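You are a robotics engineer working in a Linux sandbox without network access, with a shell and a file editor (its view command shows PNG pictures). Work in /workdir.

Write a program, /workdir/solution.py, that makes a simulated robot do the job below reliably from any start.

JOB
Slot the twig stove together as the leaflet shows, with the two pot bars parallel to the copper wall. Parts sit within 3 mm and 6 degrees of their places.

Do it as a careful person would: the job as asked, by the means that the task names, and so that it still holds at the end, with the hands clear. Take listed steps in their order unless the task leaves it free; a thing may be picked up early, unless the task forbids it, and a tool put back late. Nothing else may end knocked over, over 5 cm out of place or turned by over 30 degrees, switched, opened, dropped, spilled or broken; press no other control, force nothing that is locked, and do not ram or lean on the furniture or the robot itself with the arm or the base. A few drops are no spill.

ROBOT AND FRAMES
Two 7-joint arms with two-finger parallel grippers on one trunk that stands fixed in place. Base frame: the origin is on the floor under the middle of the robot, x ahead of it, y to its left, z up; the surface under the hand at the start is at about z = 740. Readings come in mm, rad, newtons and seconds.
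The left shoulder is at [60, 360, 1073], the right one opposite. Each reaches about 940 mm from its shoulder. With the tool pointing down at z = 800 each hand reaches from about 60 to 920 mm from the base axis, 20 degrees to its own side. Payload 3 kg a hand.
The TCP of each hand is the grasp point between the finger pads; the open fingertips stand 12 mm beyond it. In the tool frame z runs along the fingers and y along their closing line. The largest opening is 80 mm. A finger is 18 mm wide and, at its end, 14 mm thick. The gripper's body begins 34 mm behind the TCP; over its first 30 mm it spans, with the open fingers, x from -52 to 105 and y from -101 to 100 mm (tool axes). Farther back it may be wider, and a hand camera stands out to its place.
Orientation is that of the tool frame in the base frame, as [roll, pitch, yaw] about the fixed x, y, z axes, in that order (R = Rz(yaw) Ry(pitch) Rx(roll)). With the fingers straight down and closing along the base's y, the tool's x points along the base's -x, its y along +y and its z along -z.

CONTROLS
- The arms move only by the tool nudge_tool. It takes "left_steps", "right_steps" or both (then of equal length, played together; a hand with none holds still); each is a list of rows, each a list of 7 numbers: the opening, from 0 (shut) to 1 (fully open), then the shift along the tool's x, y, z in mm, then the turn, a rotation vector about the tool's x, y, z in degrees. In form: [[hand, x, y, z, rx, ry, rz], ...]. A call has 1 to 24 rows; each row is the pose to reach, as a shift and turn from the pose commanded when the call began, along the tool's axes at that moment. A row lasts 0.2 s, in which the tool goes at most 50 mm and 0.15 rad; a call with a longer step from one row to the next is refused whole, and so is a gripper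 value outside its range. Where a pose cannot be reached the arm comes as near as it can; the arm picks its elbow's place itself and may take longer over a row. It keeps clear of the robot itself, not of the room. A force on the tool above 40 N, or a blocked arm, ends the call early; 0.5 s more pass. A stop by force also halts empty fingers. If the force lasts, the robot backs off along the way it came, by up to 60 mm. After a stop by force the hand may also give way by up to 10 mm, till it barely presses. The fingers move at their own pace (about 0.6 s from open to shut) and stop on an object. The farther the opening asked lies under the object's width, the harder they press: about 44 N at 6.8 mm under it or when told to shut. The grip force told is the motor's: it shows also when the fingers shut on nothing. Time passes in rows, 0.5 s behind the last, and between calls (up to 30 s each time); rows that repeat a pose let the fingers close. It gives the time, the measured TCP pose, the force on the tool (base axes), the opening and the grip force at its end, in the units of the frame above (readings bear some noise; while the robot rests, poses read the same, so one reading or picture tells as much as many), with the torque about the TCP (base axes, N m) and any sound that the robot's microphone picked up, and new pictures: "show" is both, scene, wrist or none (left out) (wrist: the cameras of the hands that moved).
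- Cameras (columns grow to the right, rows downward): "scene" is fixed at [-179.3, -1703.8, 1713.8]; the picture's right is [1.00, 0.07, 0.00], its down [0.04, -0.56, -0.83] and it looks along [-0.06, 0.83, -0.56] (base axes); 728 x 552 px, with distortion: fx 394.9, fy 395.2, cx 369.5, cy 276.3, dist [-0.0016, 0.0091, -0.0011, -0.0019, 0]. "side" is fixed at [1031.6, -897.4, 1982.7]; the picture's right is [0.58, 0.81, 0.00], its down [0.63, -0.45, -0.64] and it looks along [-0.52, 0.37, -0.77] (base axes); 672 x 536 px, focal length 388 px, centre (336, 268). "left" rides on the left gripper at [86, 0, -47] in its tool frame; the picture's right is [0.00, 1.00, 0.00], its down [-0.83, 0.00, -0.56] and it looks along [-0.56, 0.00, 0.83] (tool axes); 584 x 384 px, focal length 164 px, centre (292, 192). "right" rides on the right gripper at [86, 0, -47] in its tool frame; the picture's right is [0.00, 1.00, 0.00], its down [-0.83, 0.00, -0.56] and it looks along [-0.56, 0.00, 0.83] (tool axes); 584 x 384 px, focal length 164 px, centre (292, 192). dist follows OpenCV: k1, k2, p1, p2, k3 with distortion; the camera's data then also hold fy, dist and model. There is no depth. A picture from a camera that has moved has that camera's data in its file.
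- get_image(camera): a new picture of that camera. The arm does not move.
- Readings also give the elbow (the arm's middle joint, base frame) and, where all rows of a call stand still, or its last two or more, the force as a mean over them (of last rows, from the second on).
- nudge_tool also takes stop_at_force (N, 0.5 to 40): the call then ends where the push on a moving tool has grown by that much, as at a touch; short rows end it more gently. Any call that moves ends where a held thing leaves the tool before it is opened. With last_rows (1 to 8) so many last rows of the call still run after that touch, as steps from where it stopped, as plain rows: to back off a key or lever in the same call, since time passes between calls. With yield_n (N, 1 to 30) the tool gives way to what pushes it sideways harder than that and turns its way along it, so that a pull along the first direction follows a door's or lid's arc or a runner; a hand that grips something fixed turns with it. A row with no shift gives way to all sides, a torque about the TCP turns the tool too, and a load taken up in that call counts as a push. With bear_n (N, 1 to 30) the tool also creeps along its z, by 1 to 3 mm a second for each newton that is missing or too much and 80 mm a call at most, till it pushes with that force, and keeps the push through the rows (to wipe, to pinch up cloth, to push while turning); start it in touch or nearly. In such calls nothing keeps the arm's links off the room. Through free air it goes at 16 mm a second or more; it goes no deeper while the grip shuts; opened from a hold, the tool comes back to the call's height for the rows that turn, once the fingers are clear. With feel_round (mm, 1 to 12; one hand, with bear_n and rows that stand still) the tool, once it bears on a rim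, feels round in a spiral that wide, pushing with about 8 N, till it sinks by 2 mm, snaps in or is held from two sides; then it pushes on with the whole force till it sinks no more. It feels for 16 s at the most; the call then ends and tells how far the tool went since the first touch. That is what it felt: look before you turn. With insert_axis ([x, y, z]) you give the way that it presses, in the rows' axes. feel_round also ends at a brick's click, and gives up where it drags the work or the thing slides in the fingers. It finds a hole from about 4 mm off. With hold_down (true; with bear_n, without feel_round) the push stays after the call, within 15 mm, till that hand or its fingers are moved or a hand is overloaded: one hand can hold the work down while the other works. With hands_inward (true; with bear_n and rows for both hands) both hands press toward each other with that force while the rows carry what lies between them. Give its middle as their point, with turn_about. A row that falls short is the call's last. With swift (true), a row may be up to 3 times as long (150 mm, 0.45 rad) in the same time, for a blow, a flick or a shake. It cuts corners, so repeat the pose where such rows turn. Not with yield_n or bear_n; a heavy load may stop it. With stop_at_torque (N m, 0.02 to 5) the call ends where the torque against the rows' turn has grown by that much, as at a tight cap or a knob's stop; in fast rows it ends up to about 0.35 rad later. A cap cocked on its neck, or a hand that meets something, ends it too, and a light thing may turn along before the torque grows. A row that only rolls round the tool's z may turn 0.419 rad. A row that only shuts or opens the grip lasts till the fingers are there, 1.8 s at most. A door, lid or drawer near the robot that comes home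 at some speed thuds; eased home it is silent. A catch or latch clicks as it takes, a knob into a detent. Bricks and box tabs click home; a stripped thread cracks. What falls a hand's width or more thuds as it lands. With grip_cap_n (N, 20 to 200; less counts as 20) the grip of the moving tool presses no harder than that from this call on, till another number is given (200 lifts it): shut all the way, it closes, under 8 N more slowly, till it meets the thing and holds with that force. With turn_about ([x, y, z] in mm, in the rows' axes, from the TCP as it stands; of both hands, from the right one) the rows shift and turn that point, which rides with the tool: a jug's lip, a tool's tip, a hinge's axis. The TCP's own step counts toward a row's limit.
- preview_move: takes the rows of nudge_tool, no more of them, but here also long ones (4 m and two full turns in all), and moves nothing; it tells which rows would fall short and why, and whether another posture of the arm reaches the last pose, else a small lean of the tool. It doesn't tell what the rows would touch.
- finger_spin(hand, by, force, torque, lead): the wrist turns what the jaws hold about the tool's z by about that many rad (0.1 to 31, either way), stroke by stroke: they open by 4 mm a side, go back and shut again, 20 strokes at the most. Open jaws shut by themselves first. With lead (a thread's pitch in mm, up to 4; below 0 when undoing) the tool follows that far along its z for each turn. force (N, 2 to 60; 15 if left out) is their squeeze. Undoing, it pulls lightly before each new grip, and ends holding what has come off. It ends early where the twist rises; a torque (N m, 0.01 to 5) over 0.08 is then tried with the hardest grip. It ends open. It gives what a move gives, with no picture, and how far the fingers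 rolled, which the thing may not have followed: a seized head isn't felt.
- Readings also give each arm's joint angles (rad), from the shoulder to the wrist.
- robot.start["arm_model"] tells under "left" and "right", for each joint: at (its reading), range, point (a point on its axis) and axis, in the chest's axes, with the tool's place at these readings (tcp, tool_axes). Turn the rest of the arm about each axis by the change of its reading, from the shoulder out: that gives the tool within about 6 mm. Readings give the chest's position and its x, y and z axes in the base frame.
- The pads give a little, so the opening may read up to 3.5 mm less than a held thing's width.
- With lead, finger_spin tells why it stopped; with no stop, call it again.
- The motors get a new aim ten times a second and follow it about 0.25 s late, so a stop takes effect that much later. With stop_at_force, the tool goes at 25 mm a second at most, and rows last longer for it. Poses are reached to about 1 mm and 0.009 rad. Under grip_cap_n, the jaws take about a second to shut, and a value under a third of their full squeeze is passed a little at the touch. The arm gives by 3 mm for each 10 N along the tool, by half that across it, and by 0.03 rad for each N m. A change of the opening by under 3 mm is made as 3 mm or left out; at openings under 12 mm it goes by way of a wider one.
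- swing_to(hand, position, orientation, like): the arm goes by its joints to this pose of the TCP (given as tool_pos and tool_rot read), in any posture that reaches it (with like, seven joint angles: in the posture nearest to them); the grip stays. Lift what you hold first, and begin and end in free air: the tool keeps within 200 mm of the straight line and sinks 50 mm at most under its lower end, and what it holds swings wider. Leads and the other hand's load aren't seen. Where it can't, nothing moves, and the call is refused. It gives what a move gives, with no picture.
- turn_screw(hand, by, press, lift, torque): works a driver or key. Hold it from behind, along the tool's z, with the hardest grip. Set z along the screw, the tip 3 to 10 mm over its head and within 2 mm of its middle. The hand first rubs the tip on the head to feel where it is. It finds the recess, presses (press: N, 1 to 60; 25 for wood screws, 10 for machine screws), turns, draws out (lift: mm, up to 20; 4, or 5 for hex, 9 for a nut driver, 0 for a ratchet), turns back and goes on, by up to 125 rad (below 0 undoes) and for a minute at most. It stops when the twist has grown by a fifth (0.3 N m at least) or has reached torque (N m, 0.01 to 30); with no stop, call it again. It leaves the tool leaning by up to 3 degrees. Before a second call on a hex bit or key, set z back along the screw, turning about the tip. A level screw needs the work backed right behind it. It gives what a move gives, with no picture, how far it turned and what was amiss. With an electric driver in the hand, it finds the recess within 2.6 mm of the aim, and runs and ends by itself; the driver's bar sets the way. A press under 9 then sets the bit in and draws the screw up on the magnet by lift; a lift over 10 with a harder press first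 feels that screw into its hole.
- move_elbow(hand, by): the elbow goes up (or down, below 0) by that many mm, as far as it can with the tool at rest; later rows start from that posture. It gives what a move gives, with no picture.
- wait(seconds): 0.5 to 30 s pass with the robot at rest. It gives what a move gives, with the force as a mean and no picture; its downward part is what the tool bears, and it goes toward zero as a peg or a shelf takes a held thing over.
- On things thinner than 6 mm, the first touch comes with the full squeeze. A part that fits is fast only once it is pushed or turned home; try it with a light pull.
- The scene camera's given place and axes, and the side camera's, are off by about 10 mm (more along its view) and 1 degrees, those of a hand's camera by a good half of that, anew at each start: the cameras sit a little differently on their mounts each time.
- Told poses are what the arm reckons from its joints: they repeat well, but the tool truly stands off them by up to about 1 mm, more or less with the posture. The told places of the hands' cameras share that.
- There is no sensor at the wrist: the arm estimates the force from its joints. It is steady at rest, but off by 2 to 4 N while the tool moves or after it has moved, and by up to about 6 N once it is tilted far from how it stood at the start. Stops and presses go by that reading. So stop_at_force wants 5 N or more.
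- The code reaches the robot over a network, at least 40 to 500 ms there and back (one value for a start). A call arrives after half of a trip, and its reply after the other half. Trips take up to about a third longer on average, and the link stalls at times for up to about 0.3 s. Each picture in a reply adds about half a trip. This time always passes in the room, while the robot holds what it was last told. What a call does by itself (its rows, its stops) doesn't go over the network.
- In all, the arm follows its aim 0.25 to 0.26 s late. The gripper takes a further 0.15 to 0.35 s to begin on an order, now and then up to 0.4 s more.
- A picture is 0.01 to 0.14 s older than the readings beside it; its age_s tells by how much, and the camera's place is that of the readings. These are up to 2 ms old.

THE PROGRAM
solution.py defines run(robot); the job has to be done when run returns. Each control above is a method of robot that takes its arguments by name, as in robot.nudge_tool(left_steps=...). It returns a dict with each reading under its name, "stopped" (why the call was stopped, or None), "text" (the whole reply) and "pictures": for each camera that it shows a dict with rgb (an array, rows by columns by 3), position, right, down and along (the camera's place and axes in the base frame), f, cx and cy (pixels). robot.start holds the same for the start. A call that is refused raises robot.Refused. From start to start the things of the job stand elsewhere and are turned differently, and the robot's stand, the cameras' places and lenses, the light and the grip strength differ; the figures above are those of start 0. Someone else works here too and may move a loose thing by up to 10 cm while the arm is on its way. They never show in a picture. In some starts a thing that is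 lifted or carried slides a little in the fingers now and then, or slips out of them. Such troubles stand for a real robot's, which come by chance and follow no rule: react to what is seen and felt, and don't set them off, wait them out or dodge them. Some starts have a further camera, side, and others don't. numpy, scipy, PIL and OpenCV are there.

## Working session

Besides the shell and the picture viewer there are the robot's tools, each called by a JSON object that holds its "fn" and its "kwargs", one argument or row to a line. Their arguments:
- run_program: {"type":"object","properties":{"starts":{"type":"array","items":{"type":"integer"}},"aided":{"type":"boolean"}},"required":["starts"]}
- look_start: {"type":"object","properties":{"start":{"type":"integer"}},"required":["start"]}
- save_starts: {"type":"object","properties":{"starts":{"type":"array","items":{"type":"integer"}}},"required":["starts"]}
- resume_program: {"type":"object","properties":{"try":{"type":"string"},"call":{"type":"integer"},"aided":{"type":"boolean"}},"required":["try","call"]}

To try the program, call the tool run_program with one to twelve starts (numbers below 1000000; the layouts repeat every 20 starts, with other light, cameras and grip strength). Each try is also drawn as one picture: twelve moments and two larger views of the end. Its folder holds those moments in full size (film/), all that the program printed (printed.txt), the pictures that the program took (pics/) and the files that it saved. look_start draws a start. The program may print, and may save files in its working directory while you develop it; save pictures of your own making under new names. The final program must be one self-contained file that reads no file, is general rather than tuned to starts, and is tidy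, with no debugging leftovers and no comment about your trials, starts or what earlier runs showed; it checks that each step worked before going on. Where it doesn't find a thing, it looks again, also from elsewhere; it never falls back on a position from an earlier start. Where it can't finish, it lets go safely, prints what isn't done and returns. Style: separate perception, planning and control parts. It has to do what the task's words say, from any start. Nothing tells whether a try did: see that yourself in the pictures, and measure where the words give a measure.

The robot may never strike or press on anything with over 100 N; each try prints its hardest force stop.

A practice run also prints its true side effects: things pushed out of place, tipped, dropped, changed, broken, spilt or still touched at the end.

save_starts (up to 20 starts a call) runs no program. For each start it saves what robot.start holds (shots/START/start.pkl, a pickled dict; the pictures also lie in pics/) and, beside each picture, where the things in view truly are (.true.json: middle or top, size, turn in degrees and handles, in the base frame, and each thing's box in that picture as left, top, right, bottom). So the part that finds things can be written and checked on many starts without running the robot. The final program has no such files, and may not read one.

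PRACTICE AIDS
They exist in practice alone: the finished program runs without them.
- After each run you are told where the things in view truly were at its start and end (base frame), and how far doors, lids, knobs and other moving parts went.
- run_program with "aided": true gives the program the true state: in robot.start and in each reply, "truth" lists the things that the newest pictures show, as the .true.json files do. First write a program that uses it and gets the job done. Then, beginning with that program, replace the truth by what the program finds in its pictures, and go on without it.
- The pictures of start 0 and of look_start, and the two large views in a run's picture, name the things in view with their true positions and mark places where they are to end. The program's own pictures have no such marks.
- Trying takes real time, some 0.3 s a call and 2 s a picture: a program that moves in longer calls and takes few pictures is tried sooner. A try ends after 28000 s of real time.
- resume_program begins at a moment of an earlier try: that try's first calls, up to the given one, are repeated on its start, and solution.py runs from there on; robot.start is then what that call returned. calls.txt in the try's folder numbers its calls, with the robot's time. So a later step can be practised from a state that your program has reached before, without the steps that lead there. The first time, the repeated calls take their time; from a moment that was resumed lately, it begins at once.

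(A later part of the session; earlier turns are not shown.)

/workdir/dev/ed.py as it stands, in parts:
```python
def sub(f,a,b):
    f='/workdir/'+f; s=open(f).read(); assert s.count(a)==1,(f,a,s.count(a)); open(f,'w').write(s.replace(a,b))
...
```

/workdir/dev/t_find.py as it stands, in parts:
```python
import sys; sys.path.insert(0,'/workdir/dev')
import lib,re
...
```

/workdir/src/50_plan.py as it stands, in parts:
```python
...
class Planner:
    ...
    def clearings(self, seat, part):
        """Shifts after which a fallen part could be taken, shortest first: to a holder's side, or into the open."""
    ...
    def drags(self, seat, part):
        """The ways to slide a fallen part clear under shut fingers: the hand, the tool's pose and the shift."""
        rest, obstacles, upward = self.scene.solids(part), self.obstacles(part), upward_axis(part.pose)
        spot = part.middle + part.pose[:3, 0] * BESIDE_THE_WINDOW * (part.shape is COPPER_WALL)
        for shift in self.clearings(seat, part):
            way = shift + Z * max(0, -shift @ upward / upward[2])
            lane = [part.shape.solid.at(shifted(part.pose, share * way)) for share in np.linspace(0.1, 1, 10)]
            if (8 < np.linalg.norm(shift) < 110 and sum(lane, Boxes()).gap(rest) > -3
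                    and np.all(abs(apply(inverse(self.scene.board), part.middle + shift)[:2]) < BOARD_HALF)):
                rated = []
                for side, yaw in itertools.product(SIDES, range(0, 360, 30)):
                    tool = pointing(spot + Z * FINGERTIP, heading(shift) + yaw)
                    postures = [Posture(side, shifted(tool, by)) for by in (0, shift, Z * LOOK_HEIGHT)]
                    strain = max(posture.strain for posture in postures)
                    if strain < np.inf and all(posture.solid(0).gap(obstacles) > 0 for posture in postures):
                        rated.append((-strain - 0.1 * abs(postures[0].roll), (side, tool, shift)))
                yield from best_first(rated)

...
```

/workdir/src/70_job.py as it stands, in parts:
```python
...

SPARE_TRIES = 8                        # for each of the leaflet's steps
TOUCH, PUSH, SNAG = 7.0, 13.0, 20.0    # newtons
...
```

```bash
cd /workdir && cat src/40_scene.py src/60_control.py
```

```text
# =============================================================================
# Perception: where the things are
# =============================================================================

# Shares of a shape's outline that the pictures show.
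MISSING, CONVINCING, PLAIN, BEYOND_DOUBT = 0.38, 0.5, 0.63, 0.75
STILL_THERE = {FRAME: PLAIN, BASKET: CONVINCING}    # for the parts that no holder keeps in place
WELL_IN_VIEW = 45    # outline points
NOTCHES_SEEN, PIN_SEEN = 10.0, 0.7
SEARCH_STEP = 6
LANDING_LEVELS = (-BOARD_THICKNESS, 0, 7, HOLDER_HEIGHT)    # the table, the board, the pan and the holders


def spot_mount(view):
    """Corrects a camera's place on its hand by where it sees the open fingers."""
    shifts = lattice(15, 1.5, *view.camera[:3, :2].T, levels=range(-24, 25, 2))
    sums, _ = view.rate_shifts(view.tool.shape, view.tool.pose, Boxes(), shifts, 1.5)
    view.mount.pose = shifted(view.mount.pose, -shifts[sums.argmax()] @ view.tool.pose[:3, :3])


def spot_board(views, cell=6):
    """The board's rough pose, from its wood colour on the grey table; None if it is not in sight."""
    pattern = np.pad(np.ones([int(2 * half / cell) for half in BOARD_HALF], np.float32), 7)
    cells = np.moveaxis(np.mgrid[-480:480:cell, -840:840:cell, :1][..., 0], 0, -1)
    warmths = [np.clip((v.image[..., 0] - v.image[..., 2]) / (v.image.sum(2) + 30), 0, 1) for v in views]
    best, found = 0.35, None
    for yaw in range(-40, 41, 2):
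        plane = pose((680, 0, TABLE_HEIGHT + BOARD_THICKNESS), Z * yaw)
        from_above = np.max([sample(warmth, view.project(apply(plane, cells))[0])
                             for view, warmth in zip(views, warmths)], axis=0)
        _, merit, _, (j, i) = cv2.minMaxLoc(cv2.matchTemplate(from_above, pattern, cv2.TM_CCOEFF_NORMED))
        if merit > best:
            best, found = merit, plane @ pose(cells[i, j] + cell * (np.r_[pattern.shape, 1] - 1) / 2)
    return found


def notch_evidence(views, frame, scenery):
    """Above 0 where the collar's notches are seen where this pose has them; below 0 if on the other sides."""
    evidence = 0.0
    for view, quarter, s in itertools.product(views, range(4), SIGNS):
        y, z = s * NOTCH_OFFSET, COLLAR_TOP - 2.5
        spots = apply(frame @ pose(vector=Z * 90 * quarter),
                      [(41.25, y - 8, z), (41.25, y + 8, z), (41.25, y, z), (41.25, y, z + 11)])
        sight = unit(view.camera[:3, 3] - spots[2]) @ frame[:3, :3] @ turn(Z * 90 * quarter)
        if view.shows(spots, scenery + view.hands).all() and abs(sight[0]) > max(0.25, abs(sight[1]) * 0.7):
            pixels, depths = view.project(spots)
            left, right, notch, behind = sample(view.image, pixels[None])[0]
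            open_there = np.linalg.norm(notch - (left + right) / 2) - np.linalg.norm(notch - behind)
            evidence += (-1) ** quarter * open_there / view.faintest * min(1, view.focal / depths[2]) ** 2
    return evidence


def pin_evidence(views, post, scenery):
    """Above 0 where a post's pin is seen at the end where this pose has it; below 0 if at the other."""
    evidence = 0.0
    for view, (s, z) in itertools.product(views, ((1, POST_LENGTH + 5), (-1, -3.5))):
        spot = apply(post, Z * z)
        aside = np.cross(unit(view.camera[:3, 3] - spot), post[:3, 2])
        spots = spot + np.outer((-6.5, 6.5, 0), unit(aside))
        if view.shows(spots, scenery + POST.solid.at(post).grown(-4) + view.hands).all():
            pixels, depths = view.project(spots)
            *beside, pin = sample(view.image, pixels[None])[0]
            contrast = np.linalg.norm(beside - pin, axis=1).min() / view.faintest
            evidence += s * (min(contrast, 12) - 4) * (aside @ aside) ** 2 * min(1, view.focal / depths[2]) ** 2
    return evidence


def redness(views, wall, scenery):
    """How much redder than green a wall's face is."""
    spots = apply(wall, list(itertools.product((-38, 38), (-1.5, 1.5), (30, 45, 58))))
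    colours = np.concatenate([sample(view.image, view.project(spots)[0][None])[0][view.shows(spots, scenery)]
                              for view in views] + [np.zeros((1, 3))])
    return np.median((colours[:, 0] - colours[:, 1]) / (colours.sum(1) + 30))


def search_area(board, around=None):
    """Spots that cover the board and its margins, in patches; all of them, or those round a place."""
    spots = np.moveaxis(np.mgrid[-186:160:SEARCH_STEP, -432:433:SEARCH_STEP, :1][..., 0], 0, -1)
    patches = [apply(board, patch.reshape(-1, 3))
               for strip in np.array_split(spots, 3) for patch in np.array_split(strip, 8, axis=1)]
    return [patch for patch in patches if around is None or abs(patch[:, 1] - around[1, 3]).min() < 120]


def glimpses(views, shape, ways, area, scenery, levels=(0,)):
    """Seeks a shape all over an area, in the given ways of lying.  Gives the likeliest few poses, roughly."""
    rated, chosen = [], []
    for patch in area:
        middle = patch.mean(0)
        shifts = np.concatenate([patch - middle + Z * level for level in levels])
        nearest = best_first((view.shows(patch[::7] + 20 * Z, scenery + view.hands).mean()
                              / np.linalg.norm(view.camera[:3, 3] - middle), view) for view in views)[:2]
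        places = [shifted(lying, middle) for way in ways for lying in shape.headings(way, SEARCH_STEP)]
        rated += scan(nearest, shape, places, Boxes(), shifts, SEARCH_STEP)
    for place in best_first(rated)[:200]:
        if (len(chosen) < 8 and all(shape.mismatch(place, other) > 12 for other in chosen)
                and shape.solid.at(place).gap(scenery) > -8):
            chosen.append(place)
    return chosen


def sightings(views, shape, ways, area, scenery):
    """Fits of a shape that stands on the board."""
    for place in glimpses(views, shape, ways, area, scenery):
        body = fit(views, shape, place, ANYHOW, scenery, FROM_AFAR)
        if body.solid.gap(scenery) > -3:
            yield body


def let_down(shape, place, solids):
    for _ in range(4):
        place = shifted(place, -Z * shape.solid.at(place).gap(solids))
    return place


def flattened(views, body, scenery, ground):
    """The fit of a fallen part as lying flat on the ground, unless the pictures plainly prefer it as it is."""
    place = let_down(body.shape, leaning(body.pose, swing(upward_axis(body.pose), Z)), ground)
    doubt = np.reshape(LYING_FLAT, (2, 3)) @ place[:3, :3] ** 2
    flat = fit(views, body.shape, slid_to_fit(views, body.shape, place, scenery, 5, 0), doubt.ravel(), scenery, FINE)
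    return flat if flat.support > body.support - 0.12 and flat.solid.gap(scenery) > -2 else body


def sightings_fallen(views, shape, area, scenery, board):
    """Fits of a part that has come to rest anyhow: in one of its ways of lying, or aslant on something."""
    solids = scenery + GROUND.at(board)
    for view in views:
        view.wipe_beyond(board @ LEAFLET_FOOT)
    for ways in [shape.lying([rest]) for rest in shape.rests] + [shape.lying(shape.rests, [t]) for t in (18, 36)]:
        for rough in glimpses(views, shape, ways, area, scenery, LANDING_LEVELS):
            for place in (rough, fit(views, shape, rough, ANYHOW, scenery, FROM_AFAR).pose):
                place = slid_to_fit(views, shape, let_down(shape, place, solids), scenery, 14, 4)
                body = fit(views, shape, place, ANYHOW, scenery, FINE)
                if abs(body.solid.gap(solids)) < 3:
                    yield body


def sightings_stuck(views, shape, place, depth, tilts, scenery):
    """Fits of a part that has stuck on its way down to a place, or leans out of it."""
    shifts = lattice(12, 1.5, levels=np.arange(0, depth + 4, 1.5))
    places = [place @ pose(vector=X * tilt) for tilt in tilts]
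    for close in best_first(scan(views, shape, places, scenery, shifts, 1.5))[:3]:
        body = fit(views, shape, close, ANYHOW, scenery)
        if body.solid.lowest() > place[2, 3] - 2:
            yield body


def most_convincing(bodies, least=CONVINCING):
    """The body that the pictures bear out best; None if they bear out none."""
    likely = []
    for body in bodies:
        if body.support > BEYOND_DOUBT:
            return body
        if body.support > least:
            likely.append(body)
    return max(likely, key=lambda body: (body.support - MISSING) * body.in_view, default=None)


@dataclass(eq=False)
class Part:
    shape: Shape
    pose: np.ndarray    # where it was last seen or let go

    @property
    def middle(self):
        return apply(self.pose, self.shape.middle)

    @property
    def fallen(self):
        return abs(self.pose[2, 2]) < 0.6


def parts_in_holders(board):
    return [Part(kinds[0], board @ place) for kinds, place in HOLDERS]


class Scene:
    """What the hand cameras have found out about the board, the stove and the loose parts."""

    def __init__(self):
        self.mounts = {side: Body(CAMERA_MOUNT, AS_MOUNTED) for side in SIDES}
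        self.board = self.pan = None
        self.loose = []
        self.filled = []

    @property
    def stove(self):
        shape = Shape("stove", 4)
        shape.include(PAN, pose())
        for seat in self.filled:
            shape.include(seat.shape, seat.pose)
        return shape

    def open_among(self, seats):
        return [seat for seat in seats if seat not in self.filled]

    def parts_for(self, seat):
        return [part for part in self.loose if part.shape is seat.shape]

    def loose_solids(self, without=None):
        return sum((part.shape.solid.at(part.pose) for part in self.loose if part is not without), Boxes())

    def solids(self, without=None):
        return BOARD.solid.at(self.board) + self.stove.solid.at(self.pan) + self.loose_solids(without)

    def on_board(self, place):
        return pose((*place[:2, 3], self.board[2, 3]), Z * heading(place[:3, 0]))

    def survey(self, views):
        """Finds the whole kit and calibrates the cameras on it.  Tells whether that worked."""
        headings = [self.board @ pose(vector=Z * yaw) for yaw in range(-4, 5)]
        rough = best_first(scan(views, BOARD, headings, Boxes(), lattice(24, 3), 6))[0]
        board = Body(rough, (5, 5, 0.5, 0.05, 0.05, 1), BOARD)
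        self.loose = parts_in_holders(board.pose)
        adjust(views, [board], self.loose_solids(), COARSE_TO_FINE)
        bodies = [board]
        for shape, tilts in ((PAN, [0]), (FRAME, [0]), (BASKET, [0, 14])):
            scenery, ways = sum((body.solid for body in bodies), self.loose_solids()), shape.lying([UPRIGHT], tilts)
            found = most_convincing(sightings(views, shape, ways, search_area(board.pose), scenery))
            if board.support < CONVINCING or not found:
                return False
            bodies.append(Body(shape.nearest_alike(found.pose, board.pose), ANYHOW, shape))
        adjust(views, bodies, self.loose_solids(), (8,) + COARSE_TO_FINE)
        if any(distance(view.tool.pose, view.tool.prior)[0] > 2.5 for view in views):
            return False
        self.mounts = {side: Body(mount.pose, CERTAIN) for side, mount in self.mounts.items()}
        self.board = board.pose
        self.pan = self.on_board(bodies[1].pose)
        self.loose = [Part(body.shape, body.pose) for body in bodies[2:]] + parts_in_holders(board.pose)
        self.turn_by_details(views, self.loose[0])
        walls = [part for part in self.loose if part.shape in WALLS]
        max(walls, key=lambda wall: redness(views, wall.pose, self.solids())).shape = COPPER_WALL
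        return True

    def turn_by_details(self, views, part):
        """Turns a part round where its notches or its pin show that it lies the other way."""
        if part.shape is FRAME and notch_evidence(views, part.pose, self.solids(part)) < -NOTCHES_SEEN:
            part.pose = part.pose @ pose(vector=90 * Z)
        if part.shape is POST and part.fallen and pin_evidence(views, part.pose, self.solids(part)) < -PIN_SEEN:
            part.pose = part.pose @ pose(Z * (POST_LENGTH + 1.5), UPSIDE_DOWN)

    def take_bearings(self, views):
        """Corrects the views' poses by the board and the stove.  Tells whether the stove is where it was."""
        stove = Body(self.pan, LYING_FLAT, self.stove)
        stove.pose = slid_to_fit(views, stove.shape, self.pan, self.loose_solids(), 9, 2)
        adjust(views, [Body(self.board, CERTAIN, BOARD), stove], self.loose_solids(), FINE)
        if stove.support > CONVINCING and stove.in_view > WELL_IN_VIEW:
            self.pan = self.on_board(stove.pose)
        return stove.support > MISSING or stove.in_view <= WELL_IN_VIEW

    def find_stove(self, views):
        stove, area = self.stove, search_area(self.board, self.pan)
        found = most_convincing(sightings(views, stove, [pose()], area, BOARD.solid.at(self.board)))
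        if found:
            self.pan = self.on_board(stove.nearest_alike(found.pose, self.pan))

    def single_out(self, views, part):
        """Discounts the edges of all else in the views, and gives all else as solids."""
        rest = Shape("all else")
        rest.include(BOARD, self.board)
        rest.include(self.stove, self.pan)
        for other in self.loose:
            if other is not part:
                rest.include(other.shape, other.pose)
        for view in views:
            view.discount(rest)
        return rest.solid

    def accept(self, views, part, body):
        if body:
            part.pose = body.pose
            self.turn_by_details(views, part)
        return bool(body)

    def examine(self, views, part):
        shape, scenery = part.shape, self.single_out(views, part)
        if shape in STILL_THERE:
            return fit(views, shape, slid_to_fit(views, shape, part.pose, scenery, 6, 2), ANYHOW, scenery, CLOSE)
        return fit(views, shape, part.pose, IN_A_SLOT, scenery, CLOSE)

    def confirm(self, views, part, least=CONVINCING):
        """Measures a part where it is expected.  Tells whether it is there."""
        body = self.examine(views, part)
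        return body.support > least and self.accept(views, part, body)

    def free_holders(self, part):
        places = [self.board @ place for kinds, place in HOLDERS if part.shape in kinds]
        return [place for place in places if part.shape.solid.at(place).gap(self.loose_solids(part)) > 2]

    def find(self, views, part, seats, area):
        """Seeks a part in the holders, in the seats, lying flat and aslant.  Tells whether it was found."""
        shape, scenery = part.shape, self.single_out(views, part)
        for view in views:
            view.wipe_grain()
        slots = [(place, HOLDER_HEIGHT, range(-60, 61, 5)) for place in self.free_holders(part)]
        slots += [(self.pan @ seat.pose, seat.depth, [0]) for seat in seats]
        in_slots = (fit(views, shape, place, IN_A_SLOT, scenery) for place, _, _ in slots)
        elsewhere = itertools.chain(*(sightings_stuck(views, shape, *slot, scenery) for slot in slots),
                                    sightings_fallen(views, shape, area, scenery, self.board))
        found = most_convincing(in_slots, PLAIN) or most_convincing(elsewhere)
        if found and Part(shape, found.pose).fallen:
            found = flattened(views, found, scenery, GROUND.at(self.board))
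        return self.accept(views, part, found)

    def count_if_seated(self, part, seats):
        """Counts a part to the stove if it was seen in one of the seats.  Tells whether it was."""
        for seat in seats:
            place = self.pan @ seat.pose
            *aside, above = part.middle - apply(place, part.shape.middle)
            turned = distance(part.shape.nearest_alike(part.pose, place), place)[1]
            level = turned < 4 or part.shape is BASKET and part.pose[2, 2] > 0.997
            if np.hypot(*aside) < 2.8 and -4 < above < 2.5 and level:
                self.loose.remove(part)
                self.filled.append(seat)
                return True
        return False

    def dislodged(self, views, seats):
        """A part that has plainly left one of these seats again, and now counts as loose; else None."""
        for seat in seats:
            part = Part(seat.shape, self.pan @ seat.pose)
            self.filled.remove(seat)
            body = self.examine(views, part)
            if body.support < MISSING and body.in_view > WELL_IN_VIEW:
                self.loose.append(part)
                return part
            self.filled.append(seat)
        return None

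    def measure_held(self, views, part, tool, knocked):
        """Measures a part that may have slid down between the fingers, or turned there if it was knocked."""
        scenery, closing, in_hand = self.solids(part), tool[:3, 1], inverse(tool) @ part.pose
        down = square_to(-Z, closing)
        rated = []
        for penalty, middle, spread, turning in ((0, 0, 1, 0), (0.01, 12, (10, 1), 0),
                                                 (0.04 if knocked else 0.15, 6, (16, 5), 16)):
            places = [tool @ pose(vector=Y * angle) @ in_hand for angle in range(-turning, turning + 1)]
            shifts = middle * down + lattice(spread, 1, down, np.cross(down, closing))
            rated += [(merit - penalty, (penalty, place))
                      for merit, place in scan(views, part.shape, places, scenery, shifts, 1)]
        moved, place = best_first(rated)[0]
        across = abs(closing @ place[:3, :3])
        doubt = np.r_[0.7 - 0.4 * across, 0.3 + 0.4 * across] * (2 if moved or knocked else 1)
        part.pose = fit(views, part.shape, place if moved else part.pose, doubt, scenery, CLOSE).pose


# =============================================================================
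# Control
# =============================================================================

ROWS_PER_CALL = 23


class Setback(Exception):
    """A step did not go as planned; it may be tried again."""


class Arms:
    """Moves the arms along poses in the base frame, and keeps the last readings."""

    def __init__(self, robot):
        self.robot = robot
        self.readings = robot.start
        self.openings = dict.fromkeys(SIDES, FULL_OPENING)
        self.pressing = {}    # the commanded pose of a hand that something holds back

    def tool(self, side):
        rotation = Rotation.from_euler("xyz", self.readings[f"{side}_tool_rot"]).as_matrix()
        return compose(self.readings[f"{side}_tool_pos"], rotation)

    def width(self, side):
        return self.readings[f"{side}_width"]

    def holds(self, side, width):
        return self.openings[side] < width and max(0.6, width - 3.5) < self.width(side) < width + 2.5

    def solid(self, side):
        return Posture(side, self.tool(side)).solid(self.width(side))

    def picture(self, side):
        return self.robot.get_image(camera=side)["pictures"][side]

    def call(self, control, **arguments):
        try:
            self.readings = control(**arguments)
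        except self.robot.Refused as refusal:
            raise Setback(f"a move was refused ({refusal})") from refusal

    def send(self, paths, **options):
        """One call with a row for each pose.  Tells whether it ended at the touch that was asked for."""
        steps = {}
        for side, path in paths.items():
            origin = inverse(self.pressing.pop(side, self.tool(side)))
            steps[f"{side}_steps"] = [[self.openings[side] / FULL_OPENING, *as_six(origin @ tool).tolist()]
                                      for tool in path]
        self.call(self.robot.nudge_tool, **steps, **options)
        stopped = self.readings["stopped"]
        if stopped and "as was asked" not in stopped:
            raise Setback(stopped)
        return bool(stopped)

    def follow(self, paths):
        """Moves one hand, or both together, through free air."""
        rows = max(map(len, paths.values()))
        for first in range(0, rows, ROWS_PER_CALL):
            numbers = [*range(first, min(rows, first + ROWS_PER_CALL))]
            numbers += numbers[-1:]
            piece = {side: [path[min(k, len(path) - 1)] for k in numbers] for side, path in paths.items()}
            self.send(piece)
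            for side, path in piece.items():
                if np.any(np.greater(distance(self.tool(side), path[-1]), (9, 1.5))):
                    raise Setback(f"the {side} arm fell short of its aim")

    def step_to(self, side, goal):
        self.follow({side: leg(side, self.tool(side), goal, 15)})

    def feel_to(self, side, goal, force):
        """Moves slowly and stops at a touch.  Tells whether there was one."""
        touched = self.send({side: leg(side, self.tool(side), goal, 10)}, stop_at_force=force)
        if not touched and distance(self.tool(side), goal)[0] > 1.8:
            self.pressing[side] = goal
        return touched

    def wipe_to(self, side, goal, force):
        """Moves along while pressing down, and lifts off at the end."""
        self.send({side: leg(side, self.tool(side), goal, 5)}, bear_n=force)
        self.send({side: [shifted(self.tool(side), Z * 25)] * 2})

    def set_opening(self, side, opening):
        self.openings[side] = float(opening)
        self.send({side: [self.tool(side)] * 3})

    def raise_elbow(self, side):
        """Brings an elbow that has drifted sideways back up, so that the arm keeps to its own room."""
        for _ in range(3):
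            if np.linalg.norm(self.readings[f"{side}_elbow"] - Posture(side, self.tool(side)).elbow) > 45:
                self.call(self.robot.move_elbow, hand=side, by=80)
```

```bash
cd /workdir && cat > /tmp/e.py <<'EOF'
import sys; sys.path.insert(0,'/workdir/dev')
from ed import *
sub('src/50_plan.py', """        for shift in self.clearings(seat, part):
            way""", """        for shift in self.clearings(seat, part) if upward[2] > 0.92 else ():
            way""")
sub('src/50_plan.py', '''"""The ways to slide a fallen part clear under shut fingers: the hand, the tool's pose and the shift."""''',
 '''"""The ways to slide a part that lies about flat under shut fingers: the hand, the tool's pose, the shift."""''')
sub('src/70_job.py', "SPARE_TRIES = 8                        #", "SPARE_TRIES = 12                       #")
EOF
python /tmp/e.py && cat dev/exp12.py && cat dev/tail.py && dev/build.sh dev/exp12.py
```

```text
_rng = []
_done = []
_pick = Job.pick_up
def _pick_and_drop(job, t):
    _pick(job, t)
    A, side = job.arms, t.side
    if not _rng: _rng.append(np.random.default_rng(int(abs(A.robot.start['left_tool_pos'][0] * 1000))))
    r = _rng[0]
    x = apply(inverse(job.scene.board), t.source[:3, 3])[0]
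    if t.part.shape is VENTED_WALL and len(_done) < 5 and x > -40 and not t.tipping and not any(abs(p.pose[2,2])<.9 for p in job.scene.loose):
        _done.append(t.part)
        tool = A.tool(side)
        goal = leaning(shifted(tool, Z * r.uniform(15, 60) + X * r.uniform(4, 9)), Y * r.uniform(1, 4))
        A.step_to(side, drawn_in(side, goal))
        A.set_opening(side, t.grip.width + 6)
        A.step_to(side, drawn_in(side, shifted(goal, 30 * Z))); A.set_opening(side, 0)
        _log('DROP', t.part.shape.name, 0, (A.tool(side) @ job.in_hand)[:3, 3])
        raise Setback('injected')
Job.pick_up = _pick_and_drop
_wrap(Job, 'drag', None, lambda j, part, side, tool, shift: _log('PLAN DRAG', part.shape.name, side, shift))
_wrap(Job, 'tip_up', None, lambda j, t, v: _log('PLAN TIP', as_six(t.source)))
_wrap(Planner, 'parking', lambda r, *a: r and _log('SETBACK in parking PARK'))
SPARE_TRIES = 14


# ---------------------------------------------------------------- development tail
import pickle, time, traceback, functools
np.set_printoptions(precision=2, suppress=True, linewidth=220)
_L = {'job': None, 'n': 0, 'f': None}
def _log(*a):
    if _L['f'] is None: _L['f'] = open('log.txt', 'a')
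    print('%6.1f' % _L['job'].arms.readings['time_s'], *a, file=_L['f'], flush=True)
def _wrap(owner, name, after=None, before=None):
    orig = globals()[name] if owner is None else getattr(owner, name)
    @functools.wraps(orig)
    def f(*a, **k):
        pre = before(*a, **k) if before else None
        t = time.process_time()
        try: r = orig(*a, **k)
        except Setback as e:
            if not getattr(e, 'told', 0): e.told = 1; _log('SETBACK in', name, e)
            raise
        t = time.process_time() - t
        if t > 3: _log('   slow', name, round(t, 1))
        if after: after(r, pre, *a, **k)
        return r
    if owner is None: globals()[name] = f
    else: setattr(owner, name, f)
def _state(j):
    s = j.scene
    return dict(mounts={k: m.pose for k, m in s.mounts.items()}, board=s.board, pan=s.pan, loose=[(p.shape.name, p.pose) for p in s.loose],
                filled=[j.seats.index(x) for x in s.filled], openings=dict(j.arms.openings), in_hand=j.in_hand,
                astray=j.astray and s.loose.index(j.astray), carried=j.carried and (j.carried.side, s.loose.index(j.carried.part), j.carried.grip.pose))
_pics = {}
_truth = {}
def _picture(s, side):
    r = s.robot.get_image(camera=side); _pics[side] = r['pictures'][side]; _truth[side] = r.get('truth'); return _pics[side]
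Arms.picture = _picture
def _views(r, p, j, *a):
    _L['n'] += 1; pickle.dump(dict(j.arms.readings, pictures=dict(_pics), truths=dict(_truth), state=_state(j)), open('v%03d.pkl' % _L['n'], 'wb')); _log('views', _L['n']); _pics.clear(); _truth.clear()
_wrap(Job, 'take_views', _views)
def _adj(r, p, views, bodies, scenery, radii, cameras=True):
    _log('    fit', ' | '.join('%s %.2f/%d %s' % (b.shape.name, b.support, b.in_view, as_six(inverse(b.prior) @ b.pose) if b.doubt[0] > .01 else '') for b in bodies),
         *(['tools'] + ['%.1f/%.2f' % distance(v.tool.pose, v.tool.prior) for v in views] if cameras else []))
_wrap(None, 'adjust', _adj)
_wrap(None, 'notch_evidence', lambda r, *a: _log('    notch', round(r)))
_wrap(Scene, 'find', lambda r, p, s, v, part, *a: _log('FIND', part.shape.name, r, as_six(part.pose)))
_wrap(None, 'redness', lambda r, *a: _log('    redness %.2f' % r))
_wrap(Scene, 'dislodged', lambda r, *a: r and _log('DISLODGED', r.shape.name, as_six(r.pose)))
def _send(r, p, s, paths, **o):
    for side, path in paths.items():
        R = s.readings
        _log('  mv', side[0], len(path), o.get('stop_at_force', ''), 'TOUCH' if r else '', np.array(R[side + '_tool_pos']), 'err', s.tool(side)[:3, 3] - path[-1][:3, 3], '%.1f' % distance(s.tool(side), path[-1])[1],
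             'w', R[side + '_width'], 'F', R[side + '_contact_force'], 'j', np.array(R[side + '_joint angles']), 'ey', round(R[side + '_elbow'][1]))
_wrap(Arms, 'send', _send)
_wrap(Arms, 'follow')
_wrap(Arms, 'raise_elbow', lambda r, p, s, side: p != s.readings[side + '_joint angles'][2] and _log('  elbow', side, p, s.readings[side + '_joint angles'][2]), lambda s, side: s.readings[side + '_joint angles'][2])
_wrap(Planner, 'transfer', lambda r, p, s, seat, parts, pan: pan is s.scene.pan and _log('PLAN', seat.shape.name, r and (r.side, r.grip.cost, as_six(r.source), r.lean)))
_wrap(Planner, 'shortfall', lambda r, *a: _log('SHORTFALL', r))
_wrap(Scene, 'count_if_seated', lambda r, p, s, part, seats: _log('SEATED', r, part.shape.name, as_six(inverse(s.pan @ seats[0].pose) @ part.shape.nearest_alike(part.pose, s.pan @ seats[0].pose))))
_wrap(Job, 'survey', lambda r, p, j: _log('SURVEY', as_six(j.scene.board), as_six(j.scene.pan), *[as_six(inverse(CAMERA_MOUNT) @ m.pose) for m in j.scene.mounts.values()]))
for _n in ('pick_up', 'put_in', 'advance', 'seek', 'check', 'post_lookout', 'put_back', 'withdraw'): _wrap(Job, _n)
_wrap(Job, '__init__', lambda r, p, j, robot: _L.update(job=j))
_wrap(Job, 'aim', lambda r, p, j, t, k: _log('INHAND', t.part.shape.name, as_six(j.in_hand @ t.grip.pose), 'w', j.arms.width(t.side)))
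2066 solution.py
```

```bash
cd /workdir && cat src/30_vision.py
```

```text
# =============================================================================
# Perception: fitting shapes to the edges in pictures
# =============================================================================

# How far a pose may be off, along and about its own axes.
CERTAIN = (1e-3,) * 6
AS_TOLD = (0.7, 0.7, 0.7, 0.12, 0.12, 0.12)
AS_MOUNTED = (6, 6, 6, 0.7, 0.7, 0.7)
LYING_FLAT = (3, 3, 0.2, 0.1, 0.1, 2)
IN_A_SLOT = (0.8, 0.8, 1, 1.5, 1.5, 1)
ANYHOW = (3, 3, 3, 5, 5, 5)

COARSE_TO_FINE = (6, 4, 2.5, 1.5)    # px, how far from the model an edge is sought
FROM_AFAR, FINE, CLOSE = (8, 6) + COARSE_TO_FINE, (3, 2, 1.5), (2, 2, 1.5)
DIRECTIONS = 8


def sample(image, pixels):
    return cv2.remap(image, np.float32(pixels), None, cv2.INTER_CUBIC)


class Body:
    """Something with a pose that pictures may correct."""

    def __init__(self, place, doubt, shape=None):
        self.prior = self.pose = place
        self.doubt = np.array(doubt, float)
        self.shape = shape
        self.in_view = 0.0    # points of its outline that the last pictures should show; far ones count less
        self.support = 0.0    # the share of them that they do show

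    @property
    def solid(self):
        return self.shape.solid.at(self.pose)


class Trace(NamedTuple):
    """A shape's edge points as a view should show them."""
    points: np.ndarray
    pixels: np.ndarray
    normals: np.ndarray
    depths: np.ndarray
    outline: np.ndarray    # whether the point stands against something other than the shape itself

    def only(self, chosen):
        return Trace(*(values[chosen] for values in self))

    def crowding(self):
        """How far a parallel edge is where the picture blurs the two into one.  The outline wins."""
        a, b = cKDTree(self.pixels).query_pairs(7, output_type="ndarray").T
        a, b = np.r_[a, b], np.r_[b, a]
        alignment = np.sum(self.normals[a] * self.normals[b], axis=1, keepdims=True)
        across = (self.normals[a] + alignment * self.normals[b]) / 2
        apart = abs(np.sum((self.pixels[a] - self.pixels[b]) * across, axis=1))
        apart *= (apart < 3) & (abs(alignment[:, 0]) > 0.97)
        result = np.zeros(len(self.pixels))
        np.maximum.at(result, a, apart * np.where(self.outline[a], 0.3, np.where(self.outline[b], 10, 1)))
        return result


class View:
    """A hand camera's picture, with the pose that it was taken from."""

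    def __init__(self, picture, tool, opening, mount, hands):
        self.tool, self.mount, self.hands = Body(tool, AS_TOLD, finger_pads(opening)), mount, hands.grown(2.5)
        self.focal = picture["f"]
        self.centre = np.array([picture["cx"], picture["cy"]]) - 0.5
        self.image = cv2.GaussianBlur(np.float32(picture["rgb"]), (0, 0), 0.6)
        self.size = np.array(self.image.shape[1::-1])
        self.slopes = [cv2.Sobel(self.image, -1, *order, scale=1 / 8) for order in ((1, 0), (0, 1))]
        self.faintest = max(1.5, 3 * np.median(np.linalg.norm(self.slopes[0], axis=2)))
        self.unexplained = np.ones(self.image.shape[:2], np.float32)
        self.edge_maps = {}

    @property
    def camera(self):
        return self.tool.pose @ self.mount.pose

    def as_told(self, place):
        """A pose in the room, as this camera's arm would reckon it."""
        return self.tool.prior @ inverse(self.tool.pose) @ place

    def project(self, points):
        local = apply(inverse(self.camera), points)
        depths = np.maximum(local[..., 2], 1e-3)
        return local[..., :2] * (self.focal / depths)[..., None] + self.centre, depths

    def shows(self, points, solids):
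        pixels, depths = self.project(points)
        shown = (depths > 25) & np.all((pixels > 5) & (pixels < self.size - 6), axis=1)
        shown[shown] = ~solids.hide(self.camera[:3, 3], points[shown])
        return shown

    def trace(self, shape, place, scenery, stride=1):
        solid, eye = shape.solid.at(place), self.camera[:3, 3]
        in_the_way = scenery if shape is self.tool.shape else scenery + solid + self.hands
        shown = stride * np.flatnonzero(self.shows(apply(place, shape.points[::stride]), in_the_way))
        points, tangents = apply(place, shape.points[shown]), shape.tangents[shown] @ place[:3, :3].T
        pixels, depths = self.project(points)
        ways = self.project(points + tangents)[0] - pixels
        lengths = np.linalg.norm(ways, axis=1) + 1e-9
        aside = np.cross(points - eye, tangents)
        aside *= 0.5 / (np.linalg.norm(aside, axis=1, keepdims=True) + 1e-9)
        backed = [solid.hide(eye, eye + 5 * (points + s * aside - eye), 0.1) for s in SIGNS]
        trace = Trace(shape.points[shown], pixels, ways[:, ::-1] * (1, -1) / lengths[:, None], depths,
                      ~np.all(backed, axis=0))
        return trace.only(lengths * depths > 0.25 * self.focal)

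    def discount(self, known):
        """Marks the edges of the known things, which are no evidence of anything else."""
        trace = self.trace(known, pose(), Boxes())
        halves = 5 * trace.normals[:, ::-1] * (1, -1) * (self.focal / trace.depths)[:, None]
        strokes = np.int32(16 * np.stack([trace.pixels - halves, trace.pixels + halves], axis=1))
        self.unexplained = cv2.polylines(np.ones_like(self.unexplained), list(strokes), False, 0, 2, shift=4)
        self.edge_maps = {}

    def keep_edges(self, mask):
        self.slopes, self.edge_maps = [slope * mask[..., None] for slope in self.slopes], {}

    def wipe_grain(self):
        """Takes out the edges that are as faint as the wood's grain."""
        contrast = np.linalg.norm(np.hypot(*self.slopes), axis=2) / (np.linalg.norm(self.image, axis=2) + 10)
        self.keep_edges(cv2.dilate(np.uint8(contrast > 0.04), None))

    def wipe_beyond(self, place):
        """Takes out the edges that are seen beyond the pose's y axis, on the side of its x."""
        normal = np.cross(place[:3, 3] - self.camera[:3, 3], place[:3, 1]) @ self.camera[:3, :3]
        pixels = np.indices(self.size).T - self.centre
        self.keep_edges(pixels @ normal[:2] + self.focal * normal[2] < 0)

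    def seek_edges(self, trace, radius):
        """The offset and strength of the best edge along each normal; strength 0 where there is none."""
        if not len(trace.pixels):
            return np.zeros((2, 0))
        steps = np.arange(-radius - 0.5, radius + 0.6, 0.5)
        grid = trace.pixels[:, None] + steps[:, None] * trace.normals[:, None]
        dx, dy = (sample(slope, grid) for slope in self.slopes)
        nx, ny = np.float32(trace.normals.T[:, :, None, None])
        across, along = np.linalg.norm(dx * nx + dy * ny, axis=2), np.linalg.norm(dy * nx - dx * ny, axis=2)
        before, here, after = across[:, :-2], across[:, 1:-1], across[:, 2:]
        peaks = (here >= before) & (here > after) & (here > np.maximum(self.faintest, 1.5 * along[:, 1:-1]))
        merit = peaks * np.sqrt(here) * np.exp(-(steps[1:-1] / radius) ** 2)
        best = np.arange(len(merit)), merit.argmax(1)
        bend = np.minimum(before[best] - 2 * here[best] + after[best], -1e-6)
        return steps[best[1] + 1] + 0.25 * (before[best] - after[best]) / bend, here[best] * peaks[best]

    def edge_map(self, slack):
        """For each direction and pixel, how much more than by chance an edge lies within the slack."""
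        if slack not in self.edge_maps:
            channel = np.hypot(*self.slopes).argmax(2)[..., None]
            dx, dy = (np.take_along_axis(slope, channel, 2)[..., 0] / self.faintest for slope in self.slopes)
            edges = cv2.Canny(np.int16(100 * dx), np.int16(100 * dy), 100, 200, L2gradient=True) * self.unexplained > 0
            maps = []
            for angle in np.arange(DIRECTIONS) * np.pi / DIRECTIONS:
                facing = abs(dx * np.cos(angle) + dy * np.sin(angle)) > 0.92 * np.hypot(dx, dy)
                away = cv2.distanceTransform(np.uint8(~(edges & facing)), cv2.DIST_L2, 3)
                near = np.exp(-np.minimum(away / slack, 5) ** 2)
                maps.append(near - cv2.blur(near, (8 * slack + 9,) * 2) / 2)
            self.edge_maps[slack] = np.pad(np.array(maps)[:, 1:-1, 1:-1], ((0, 0), (1, 1), (1, 1)))
        return self.edge_maps[slack]

    def rate_shifts(self, shape, place, scenery, shifts, step):
        """How well the shape's outline meets the picture's edges at each shift: a sum and its count."""
        trace = self.trace(shape, place, scenery, len(shape.points) // 300 + 1)
        trace = trace.only(trace.outline | (step < 2))
        if not len(trace.points):
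            return 0, 0
        slack = int(np.clip(np.ceil(0.7 * step * self.focal / trace.depths.mean()), 1, 8))
        facing = np.rint(np.arctan2(*trace.normals.T[::-1]) / np.pi * DIRECTIONS).astype(int) % DIRECTIONS
        x, y, z = (np.float32(apply(inverse(self.camera) @ place, trace.points).T[:, None])
                   + np.float32((shifts @ self.camera[:3, :3]).T[..., None]))
        zoom = np.float32(self.focal) / np.maximum(z, 1)
        columns, rows = (np.clip(values * zoom + float(middle + 0.5), 0, int(size - 1)).astype(int)
                         for values, middle, size in zip((x, y), self.centre, self.size))
        return self.edge_map(slack)[facing, rows, columns].sum(1), len(facing)


class Match:
    """A body's edge points, each paired with the edge that a view shows near it."""

    def __init__(self, view, body, scenery, radius):
        self.view, self.body, self.radius = view, body, radius
        trace = view.trace(body.shape, body.pose, scenery)
        offsets, strengths = view.seek_edges(trace, radius)
        found = (strengths > 0) & (trace.outline | (radius <= FINE[0]))
        columns, rows = np.rint(trace.pixels).astype(int).T
        see_through = body.shape.pierced * (unit(view.camera[:3, 3] - body.pose[:3, 3]) @ body.pose[:3, 1]) ** 2
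        telling = (np.maximum(trace.outline, see_through) * view.unexplained[rows, columns]
                   * np.minimum(1, view.focal / trace.depths))
        self.in_view, self.confirmed = telling.sum(), telling @ (found & (abs(offsets) < 1))
        self.trace = trace.only(found)
        self.targets = self.trace.pixels + offsets[found, None] * self.trace.normals
        self.variances = (0.2 + (view.faintest / strengths[found]) ** 2 + trace.crowding()[found] ** 2
                          + (0.4 * view.focal / self.trace.depths) ** 2)

    def linearised(self):
        """Residuals, their weights, and their slopes by the poses of body, tool and mount."""
        view, camera, normals = self.view, self.view.camera, self.trace.normals
        points = apply(self.body.pose, self.trace.points)
        pixels, depths = view.project(points)
        residuals = np.sum((pixels - self.targets) * normals, axis=1)
        pulls = np.c_[view.focal * normals, np.sum((view.centre - pixels) * normals, axis=1)]
        pulls = pulls / depths[:, None] @ camera[:3, :3].T
        slopes = [sign * part @ frame[:3, :3]
                  for sign, frame in ((1, self.body.pose), (-1, view.tool.pose), (-1, camera))
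                  for part in (pulls, np.radians(np.cross(points - frame[:3, 3], pulls)))]
        weights = 1 / (self.variances + (3 * residuals / self.radius) ** 2)
        return residuals, weights, np.hstack(slopes)


def adjust(views, bodies, scenery, radii, cameras=True):
    """Corrects the bodies and the cameras' poses, each within its doubt, till the edges agree."""
    unknowns = list(dict.fromkeys(bodies + [body for view in views if cameras for body in (view.tool, view.mount)]))
    columns = {body: np.arange(6) + 6 * k for k, body in enumerate(unknowns)}
    stiffness = np.concatenate([body.doubt for body in unknowns]) ** -2.0
    for radius in radii:
        matches = [Match(view, view.tool, Boxes(), min(radius, 2.5)) for view in views if cameras]
        for body in bodies:
            others = sum((other.solid for other in bodies if other is not body), scenery)
            matches += [Match(view, body, others, radius) for view in views]
        for _ in range(3):
            normal = np.diag(stiffness)
            pull = stiffness * np.concatenate([as_six(inverse(body.prior) @ body.pose) for body in unknowns])
            for match in matches:
                residuals, weights, slopes = match.linearised()
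                own = np.concatenate([columns[body] for body in (match.body, match.view.tool, match.view.mount)
                                      if body in columns])
                slopes = slopes[:, :len(own)]
                np.add.at(normal, np.ix_(own, own), slopes.T * weights @ slopes)
                np.add.at(pull, own, slopes.T @ (weights * residuals))
            for body, step in zip(unknowns, np.linalg.solve(normal, -pull).reshape(-1, 6)):
                body.pose = body.pose @ as_pose(step)
    for body in bodies:
        body.in_view = sum(match.in_view for match in matches if match.body is body)
        body.support = sum(match.confirmed for match in matches if match.body is body) / (body.in_view + 6)


def fit(views, shape, place, doubt, scenery, radii=COARSE_TO_FINE):
    body = Body(place, doubt, shape)
    adjust(views, [body], scenery, radii, cameras=False)
    return body


def scan(views, shape, places, scenery, shifts, step):
    """Each of the poses at the shift that suits it best, with its merit."""
    for place in places:
        sums, counts = zip(*(view.rate_shifts(shape, place, scenery, shifts, step) for view in views))
        if sum(counts):
            merits = sum(sums) / (sum(counts) + 30)
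            yield merits.max(), shifted(place, shifts[merits.argmax()])


def slid_to_fit(views, shape, place, scenery, reach, turning):
    """The pose, slid and turned on the level within these bounds to where it suits the pictures best."""
    turned = [leaning(place, Z * yaw) for yaw in range(-turning, turning + 1, 2)]
    return next(iter(best_first(scan(views, shape, turned, scenery, lattice(reach, 1.5), 1.5))), place)


def best_first(rated):
    return [item for _, item in sorted(rated, key=lambda pair: -pair[0])]


def lattice(half, step, u=X, v=Y, levels=(0,)):
    """Points that cover a rectangle of the given half sides, at each of some levels over its plane."""
    counts = np.ceil(np.broadcast_to(half, 2) / step - 0.5)
    ticks = [step * np.arange(-count, count + 1) for count in counts]
    return np.array(list(itertools.product(*ticks, levels))) @ np.array([u, v, np.cross(u, v)])
```

{"fn": "run_program", "kwargs": {
  "starts": [4],
  "aided": true
}}

```text
start 4: the program ran to its end; ended at 992 s after 508 calls; force stops 1, the hardest at 40 N; side effects: none; picture: runs/026_start4/film.png
truly, at the start (base frame, mm): black fire basket middle [616.0, 83.0, 766.0], turned 121.0 degrees; grooved corner post middle [484.0, -205.0, 805.0], turned -90.0 degrees; grooved corner post middle [484.0, -265.0, 805.0], turned -90.0 degrees; grooved corner post middle [484.0, -325.0, 805.0], turned -90.0 degrees; grooved corner post middle [484.0, -385.0, 805.0], turned -90.0 degrees; vented stove wall middle [490.0, 210.0, 790.0], turned -90.0 degrees; vented stove wall middle [555.0, 210.0, 790.0], turned -90.0 degrees; vented stove wall middle [620.0, 210.0, 790.0], turned -90.0 degrees; copper feed wall middle [684.0, 210.0, 790.0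], turned -90.0 degrees; black top frame middle [629.0, -245.0, 758.0], turned -90.0 degrees; pot bar middle [629.0, -355.0, 761.0], turned 0.0 degrees; pot bar middle [629.0, -410.0, 761.0], turned 0.0 degrees; square ash pan middle [604.0, -70.0, 765.0], turned -90.0 degrees; twig stove board middle [579.0, -70.0, 751.0], turned -90.0 degrees
truly, at the end (base frame, mm): black fire basket middle [604.0, -70.0, 778.0], turned -172.0 degrees; grooved corner post middle [658.0, -124.0, 817.0], turned -90.0 degrees; grooved corner post middle [658.0, -16.0, 817.0], turned -90.0 degrees; grooved corner post middle [550.0, -124.0, 817.0], turned -90.0 degrees; grooved corner post middle [550.0, -16.0, 817.0], turned -90.0 degrees; vented stove wall middle [604.0, -124.0, 822.0], turned 0.0 degrees; vented stove wall middle [658.0, -71.0, 822.0], turned -90.0 degrees; vented stove wall middle [604.0, -16.0, 822.0], turned 0.0 degrees; copper feed wall middle [550.0, -71.0, 822.0], turned -90.0 degrees; black top frame middle [604.0, -70.0, 873.0], turned -91.0 degrees; pot bar middle [583.0, -69.0, 879.0], turned 89.0 degrees; pot bar middle [626.0, -70.0, 879.0], turned 89.0 degrees; teal pack towel middle [615.0, -812.0, 761.0], its own corners [[711.0, -731.0, 741.0], [686.0, -805.0, 741.0], [575.0, -914.0, 758.0], [632.0, -741.0, 747.0]], 22% lying open
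Setback: stopped in row 4 (left hand): the held thing left the tool; the commanded pose is now the measured one
Setback: stopped in row 5 (left hand): the held thing left the tool; the commanded pose is now the measured one
Setback: the fire basket is not seen where it was
Setback: injected
Setback: no hand could take the vented wall as it lay
Setback: stopped in row 6 (left hand): the force on the tool passed its limit at 40 N (the readings are from after the stop); the commanded pose is now the measured one
Setback: no hand could take the vented wall as it lay
Setback: no hand could take the vented wall as it lay
Setback: no hand could take the vented wall as it lay
Setback: no hand could take the vented wall as it lay
Setback: stopped in row 2 (right hand): the held thing left the tool; the commanded pose is now the measured one
The stove is assembled.
```

```bash
cd /workdir && python dev/tr2.py 026_start4 | sed 's/SEATED Fals; //g; s/SEATED True/OK/g' | tail -70; grep -n -B14 "passed its limit" runs/026_start4/log.txt | cut -c1-230; grep -n -B10 "passed its limit" runs/025_start4/log.txt | cut -c1-230
```

```text
== 026_start4
!stopped in row 4 (left hand): held thing; v9 find(617,82,766 t0 e1); !stopped in row 5 (left hand): held thing; v13 find(621,82,765 t0 e1); !fire basket is not seen where it was; v17 find(531,73,766 t0 e0); OK; OK; OK; OK; OK; 
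DROP vented wall; v36 find(651,211,784 t56 e1); OK; OK; !PARK; v52 find(488,211,790 t2 e0); !no hand could take as it lay; v55 find(659,211,765 t90 e1); DRAG[-26   0]; !stopped in row 6 (left hand): force on t; v59 find(659,211,765 t90 e1); DRAG[-26   0]; !no hand could take as it lay; v63 find(644,210,765 t90 e1); DRAG[-12   0]; !no hand could take as it lay; v67 find(637,210,765 t90 e2); DRAG[-30   0]; !no hand could take as it lay; v71 find(616,210,765 t90 e1); DRAG[-9  0]; !no hand could take as it lay; v75 find(610,210,765 t71 e1); TIP[563 210]; OK; OK; !stopped in row 2 (right hand): held thin; v85 find(629,-246,758 t0 e0); OK; OK; OK
426- 516.0     fit vented wall 0.89/307 [ 0.47  1.13 -0.29  0.76 -0.19 -0.22]
427- 516.0     fit vented wall 0.30/95 [ 0.55 -0.02  0.35  0.   -0.41 -0.  ]
428- 516.0    slow find 4.3
429- 516.0 FIND vented wall True [617.78 210.77 765.41  69.77  69.81  68.62]
430- 516.0    slow seek 6.2
431- 516.0 SEATED False vented wall [ 94.24 227.33 -16.94  68.57 -68.8  -69.45]
432- 516.0 PLAN vented wall None
433- 516.0 PLAN DRAG vented wall left [-26.32   0.02  -0.  ]
434- 527.0   mv l 24   [658.6 211.3 877.1] err [0.32 0.66 0.19] 0.3 w 80.0 F [-0.7, -0.4, 1.0] j [-0.05  0.48  0.31  1.96 -0.22  0.73 -0.66] ey 346
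435- 528.2   mv l 3   [658.  211.  821.6] err [-0.28  0.36 -0.57] 0.2 w 80.0 F [0.3, 0.6, 0.6] j [-0.03  0.59  0.28  1.95 -0.26  0.63 -0.64] ey 344
436- 528.2 views 56
437- 528.2     fit board 0.83/278  | stove 0.82/156 [ 0.22 -1.1  -0.2   0.02  0.04  0.28] tools 0.7/0.10 0.3/0.07
438- 528.2     fit vented wall 0.90/132 [ 0.05 -0.3  -0.16 -0.48  0.05  0.65]
439- 530.8   mv l 3   [658.1 211.1 821.9] err [0.1 0.1 0.3] 0.1 w 0.0 F [0.3, 0.6, 0.9] j [-0.03  0.59  0.28  1.95 -0.26  0.63 -0.64] ey 344
440: 533.5 SETBACK in send stopped in row 6 (left hand): the force on the tool passed its limit at 40 N (the readings are from after the stop); the commanded pose is now the measured one
428- 492.5     fit vented wall 0.45/263 [ 0.93 -0.29  0.45 -0.05 -1.37  0.01]
429- 492.5     fit vented wall 0.07/154 [-2.57 -0.53 -5.56 -0.3   0.04 -0.33]
430- 492.5     fit vented wall 0.27/200 [ 1.76  0.56  1.74  0.16 -1.19  0.13]
431- 492.5     fit vented wall 0.94/216 [ 0.33 -0.67  0.18 -1.73  0.21  0.05]
432- 492.5     fit vented wall 0.29/103 [-0.44  0.01  1.02 -0.   -0.43  0.  ]
433- 492.5 FIND vented wall True [617.25 211.05 761.96 -44.04  44.41 -81.98]
434- 492.5 SEATED False vented wall [ 13.3  227.79 -19.32 -44.06  44.36 -81.89]
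435- 492.5 PLAN vented wall None
436- 492.5 PLAN DRAG vented wall left [-78.15   0.04  -0.01]
437- 500.7   mv l 24   [650.4 211.1 873. ] err [-0.71  0.22  0.12] 0.4 w 79.8 F [0.2, 0.1, 1.5] j [ 0.02  0.46  0.24  2.   -0.17  0.7  -0.68] ey 337
438: 501.8 SETBACK in send stopped in row 2 (left hand): the force on the tool passed its limit at 40 N (the readings are from after the stop); the commanded pose is now the measured one
```

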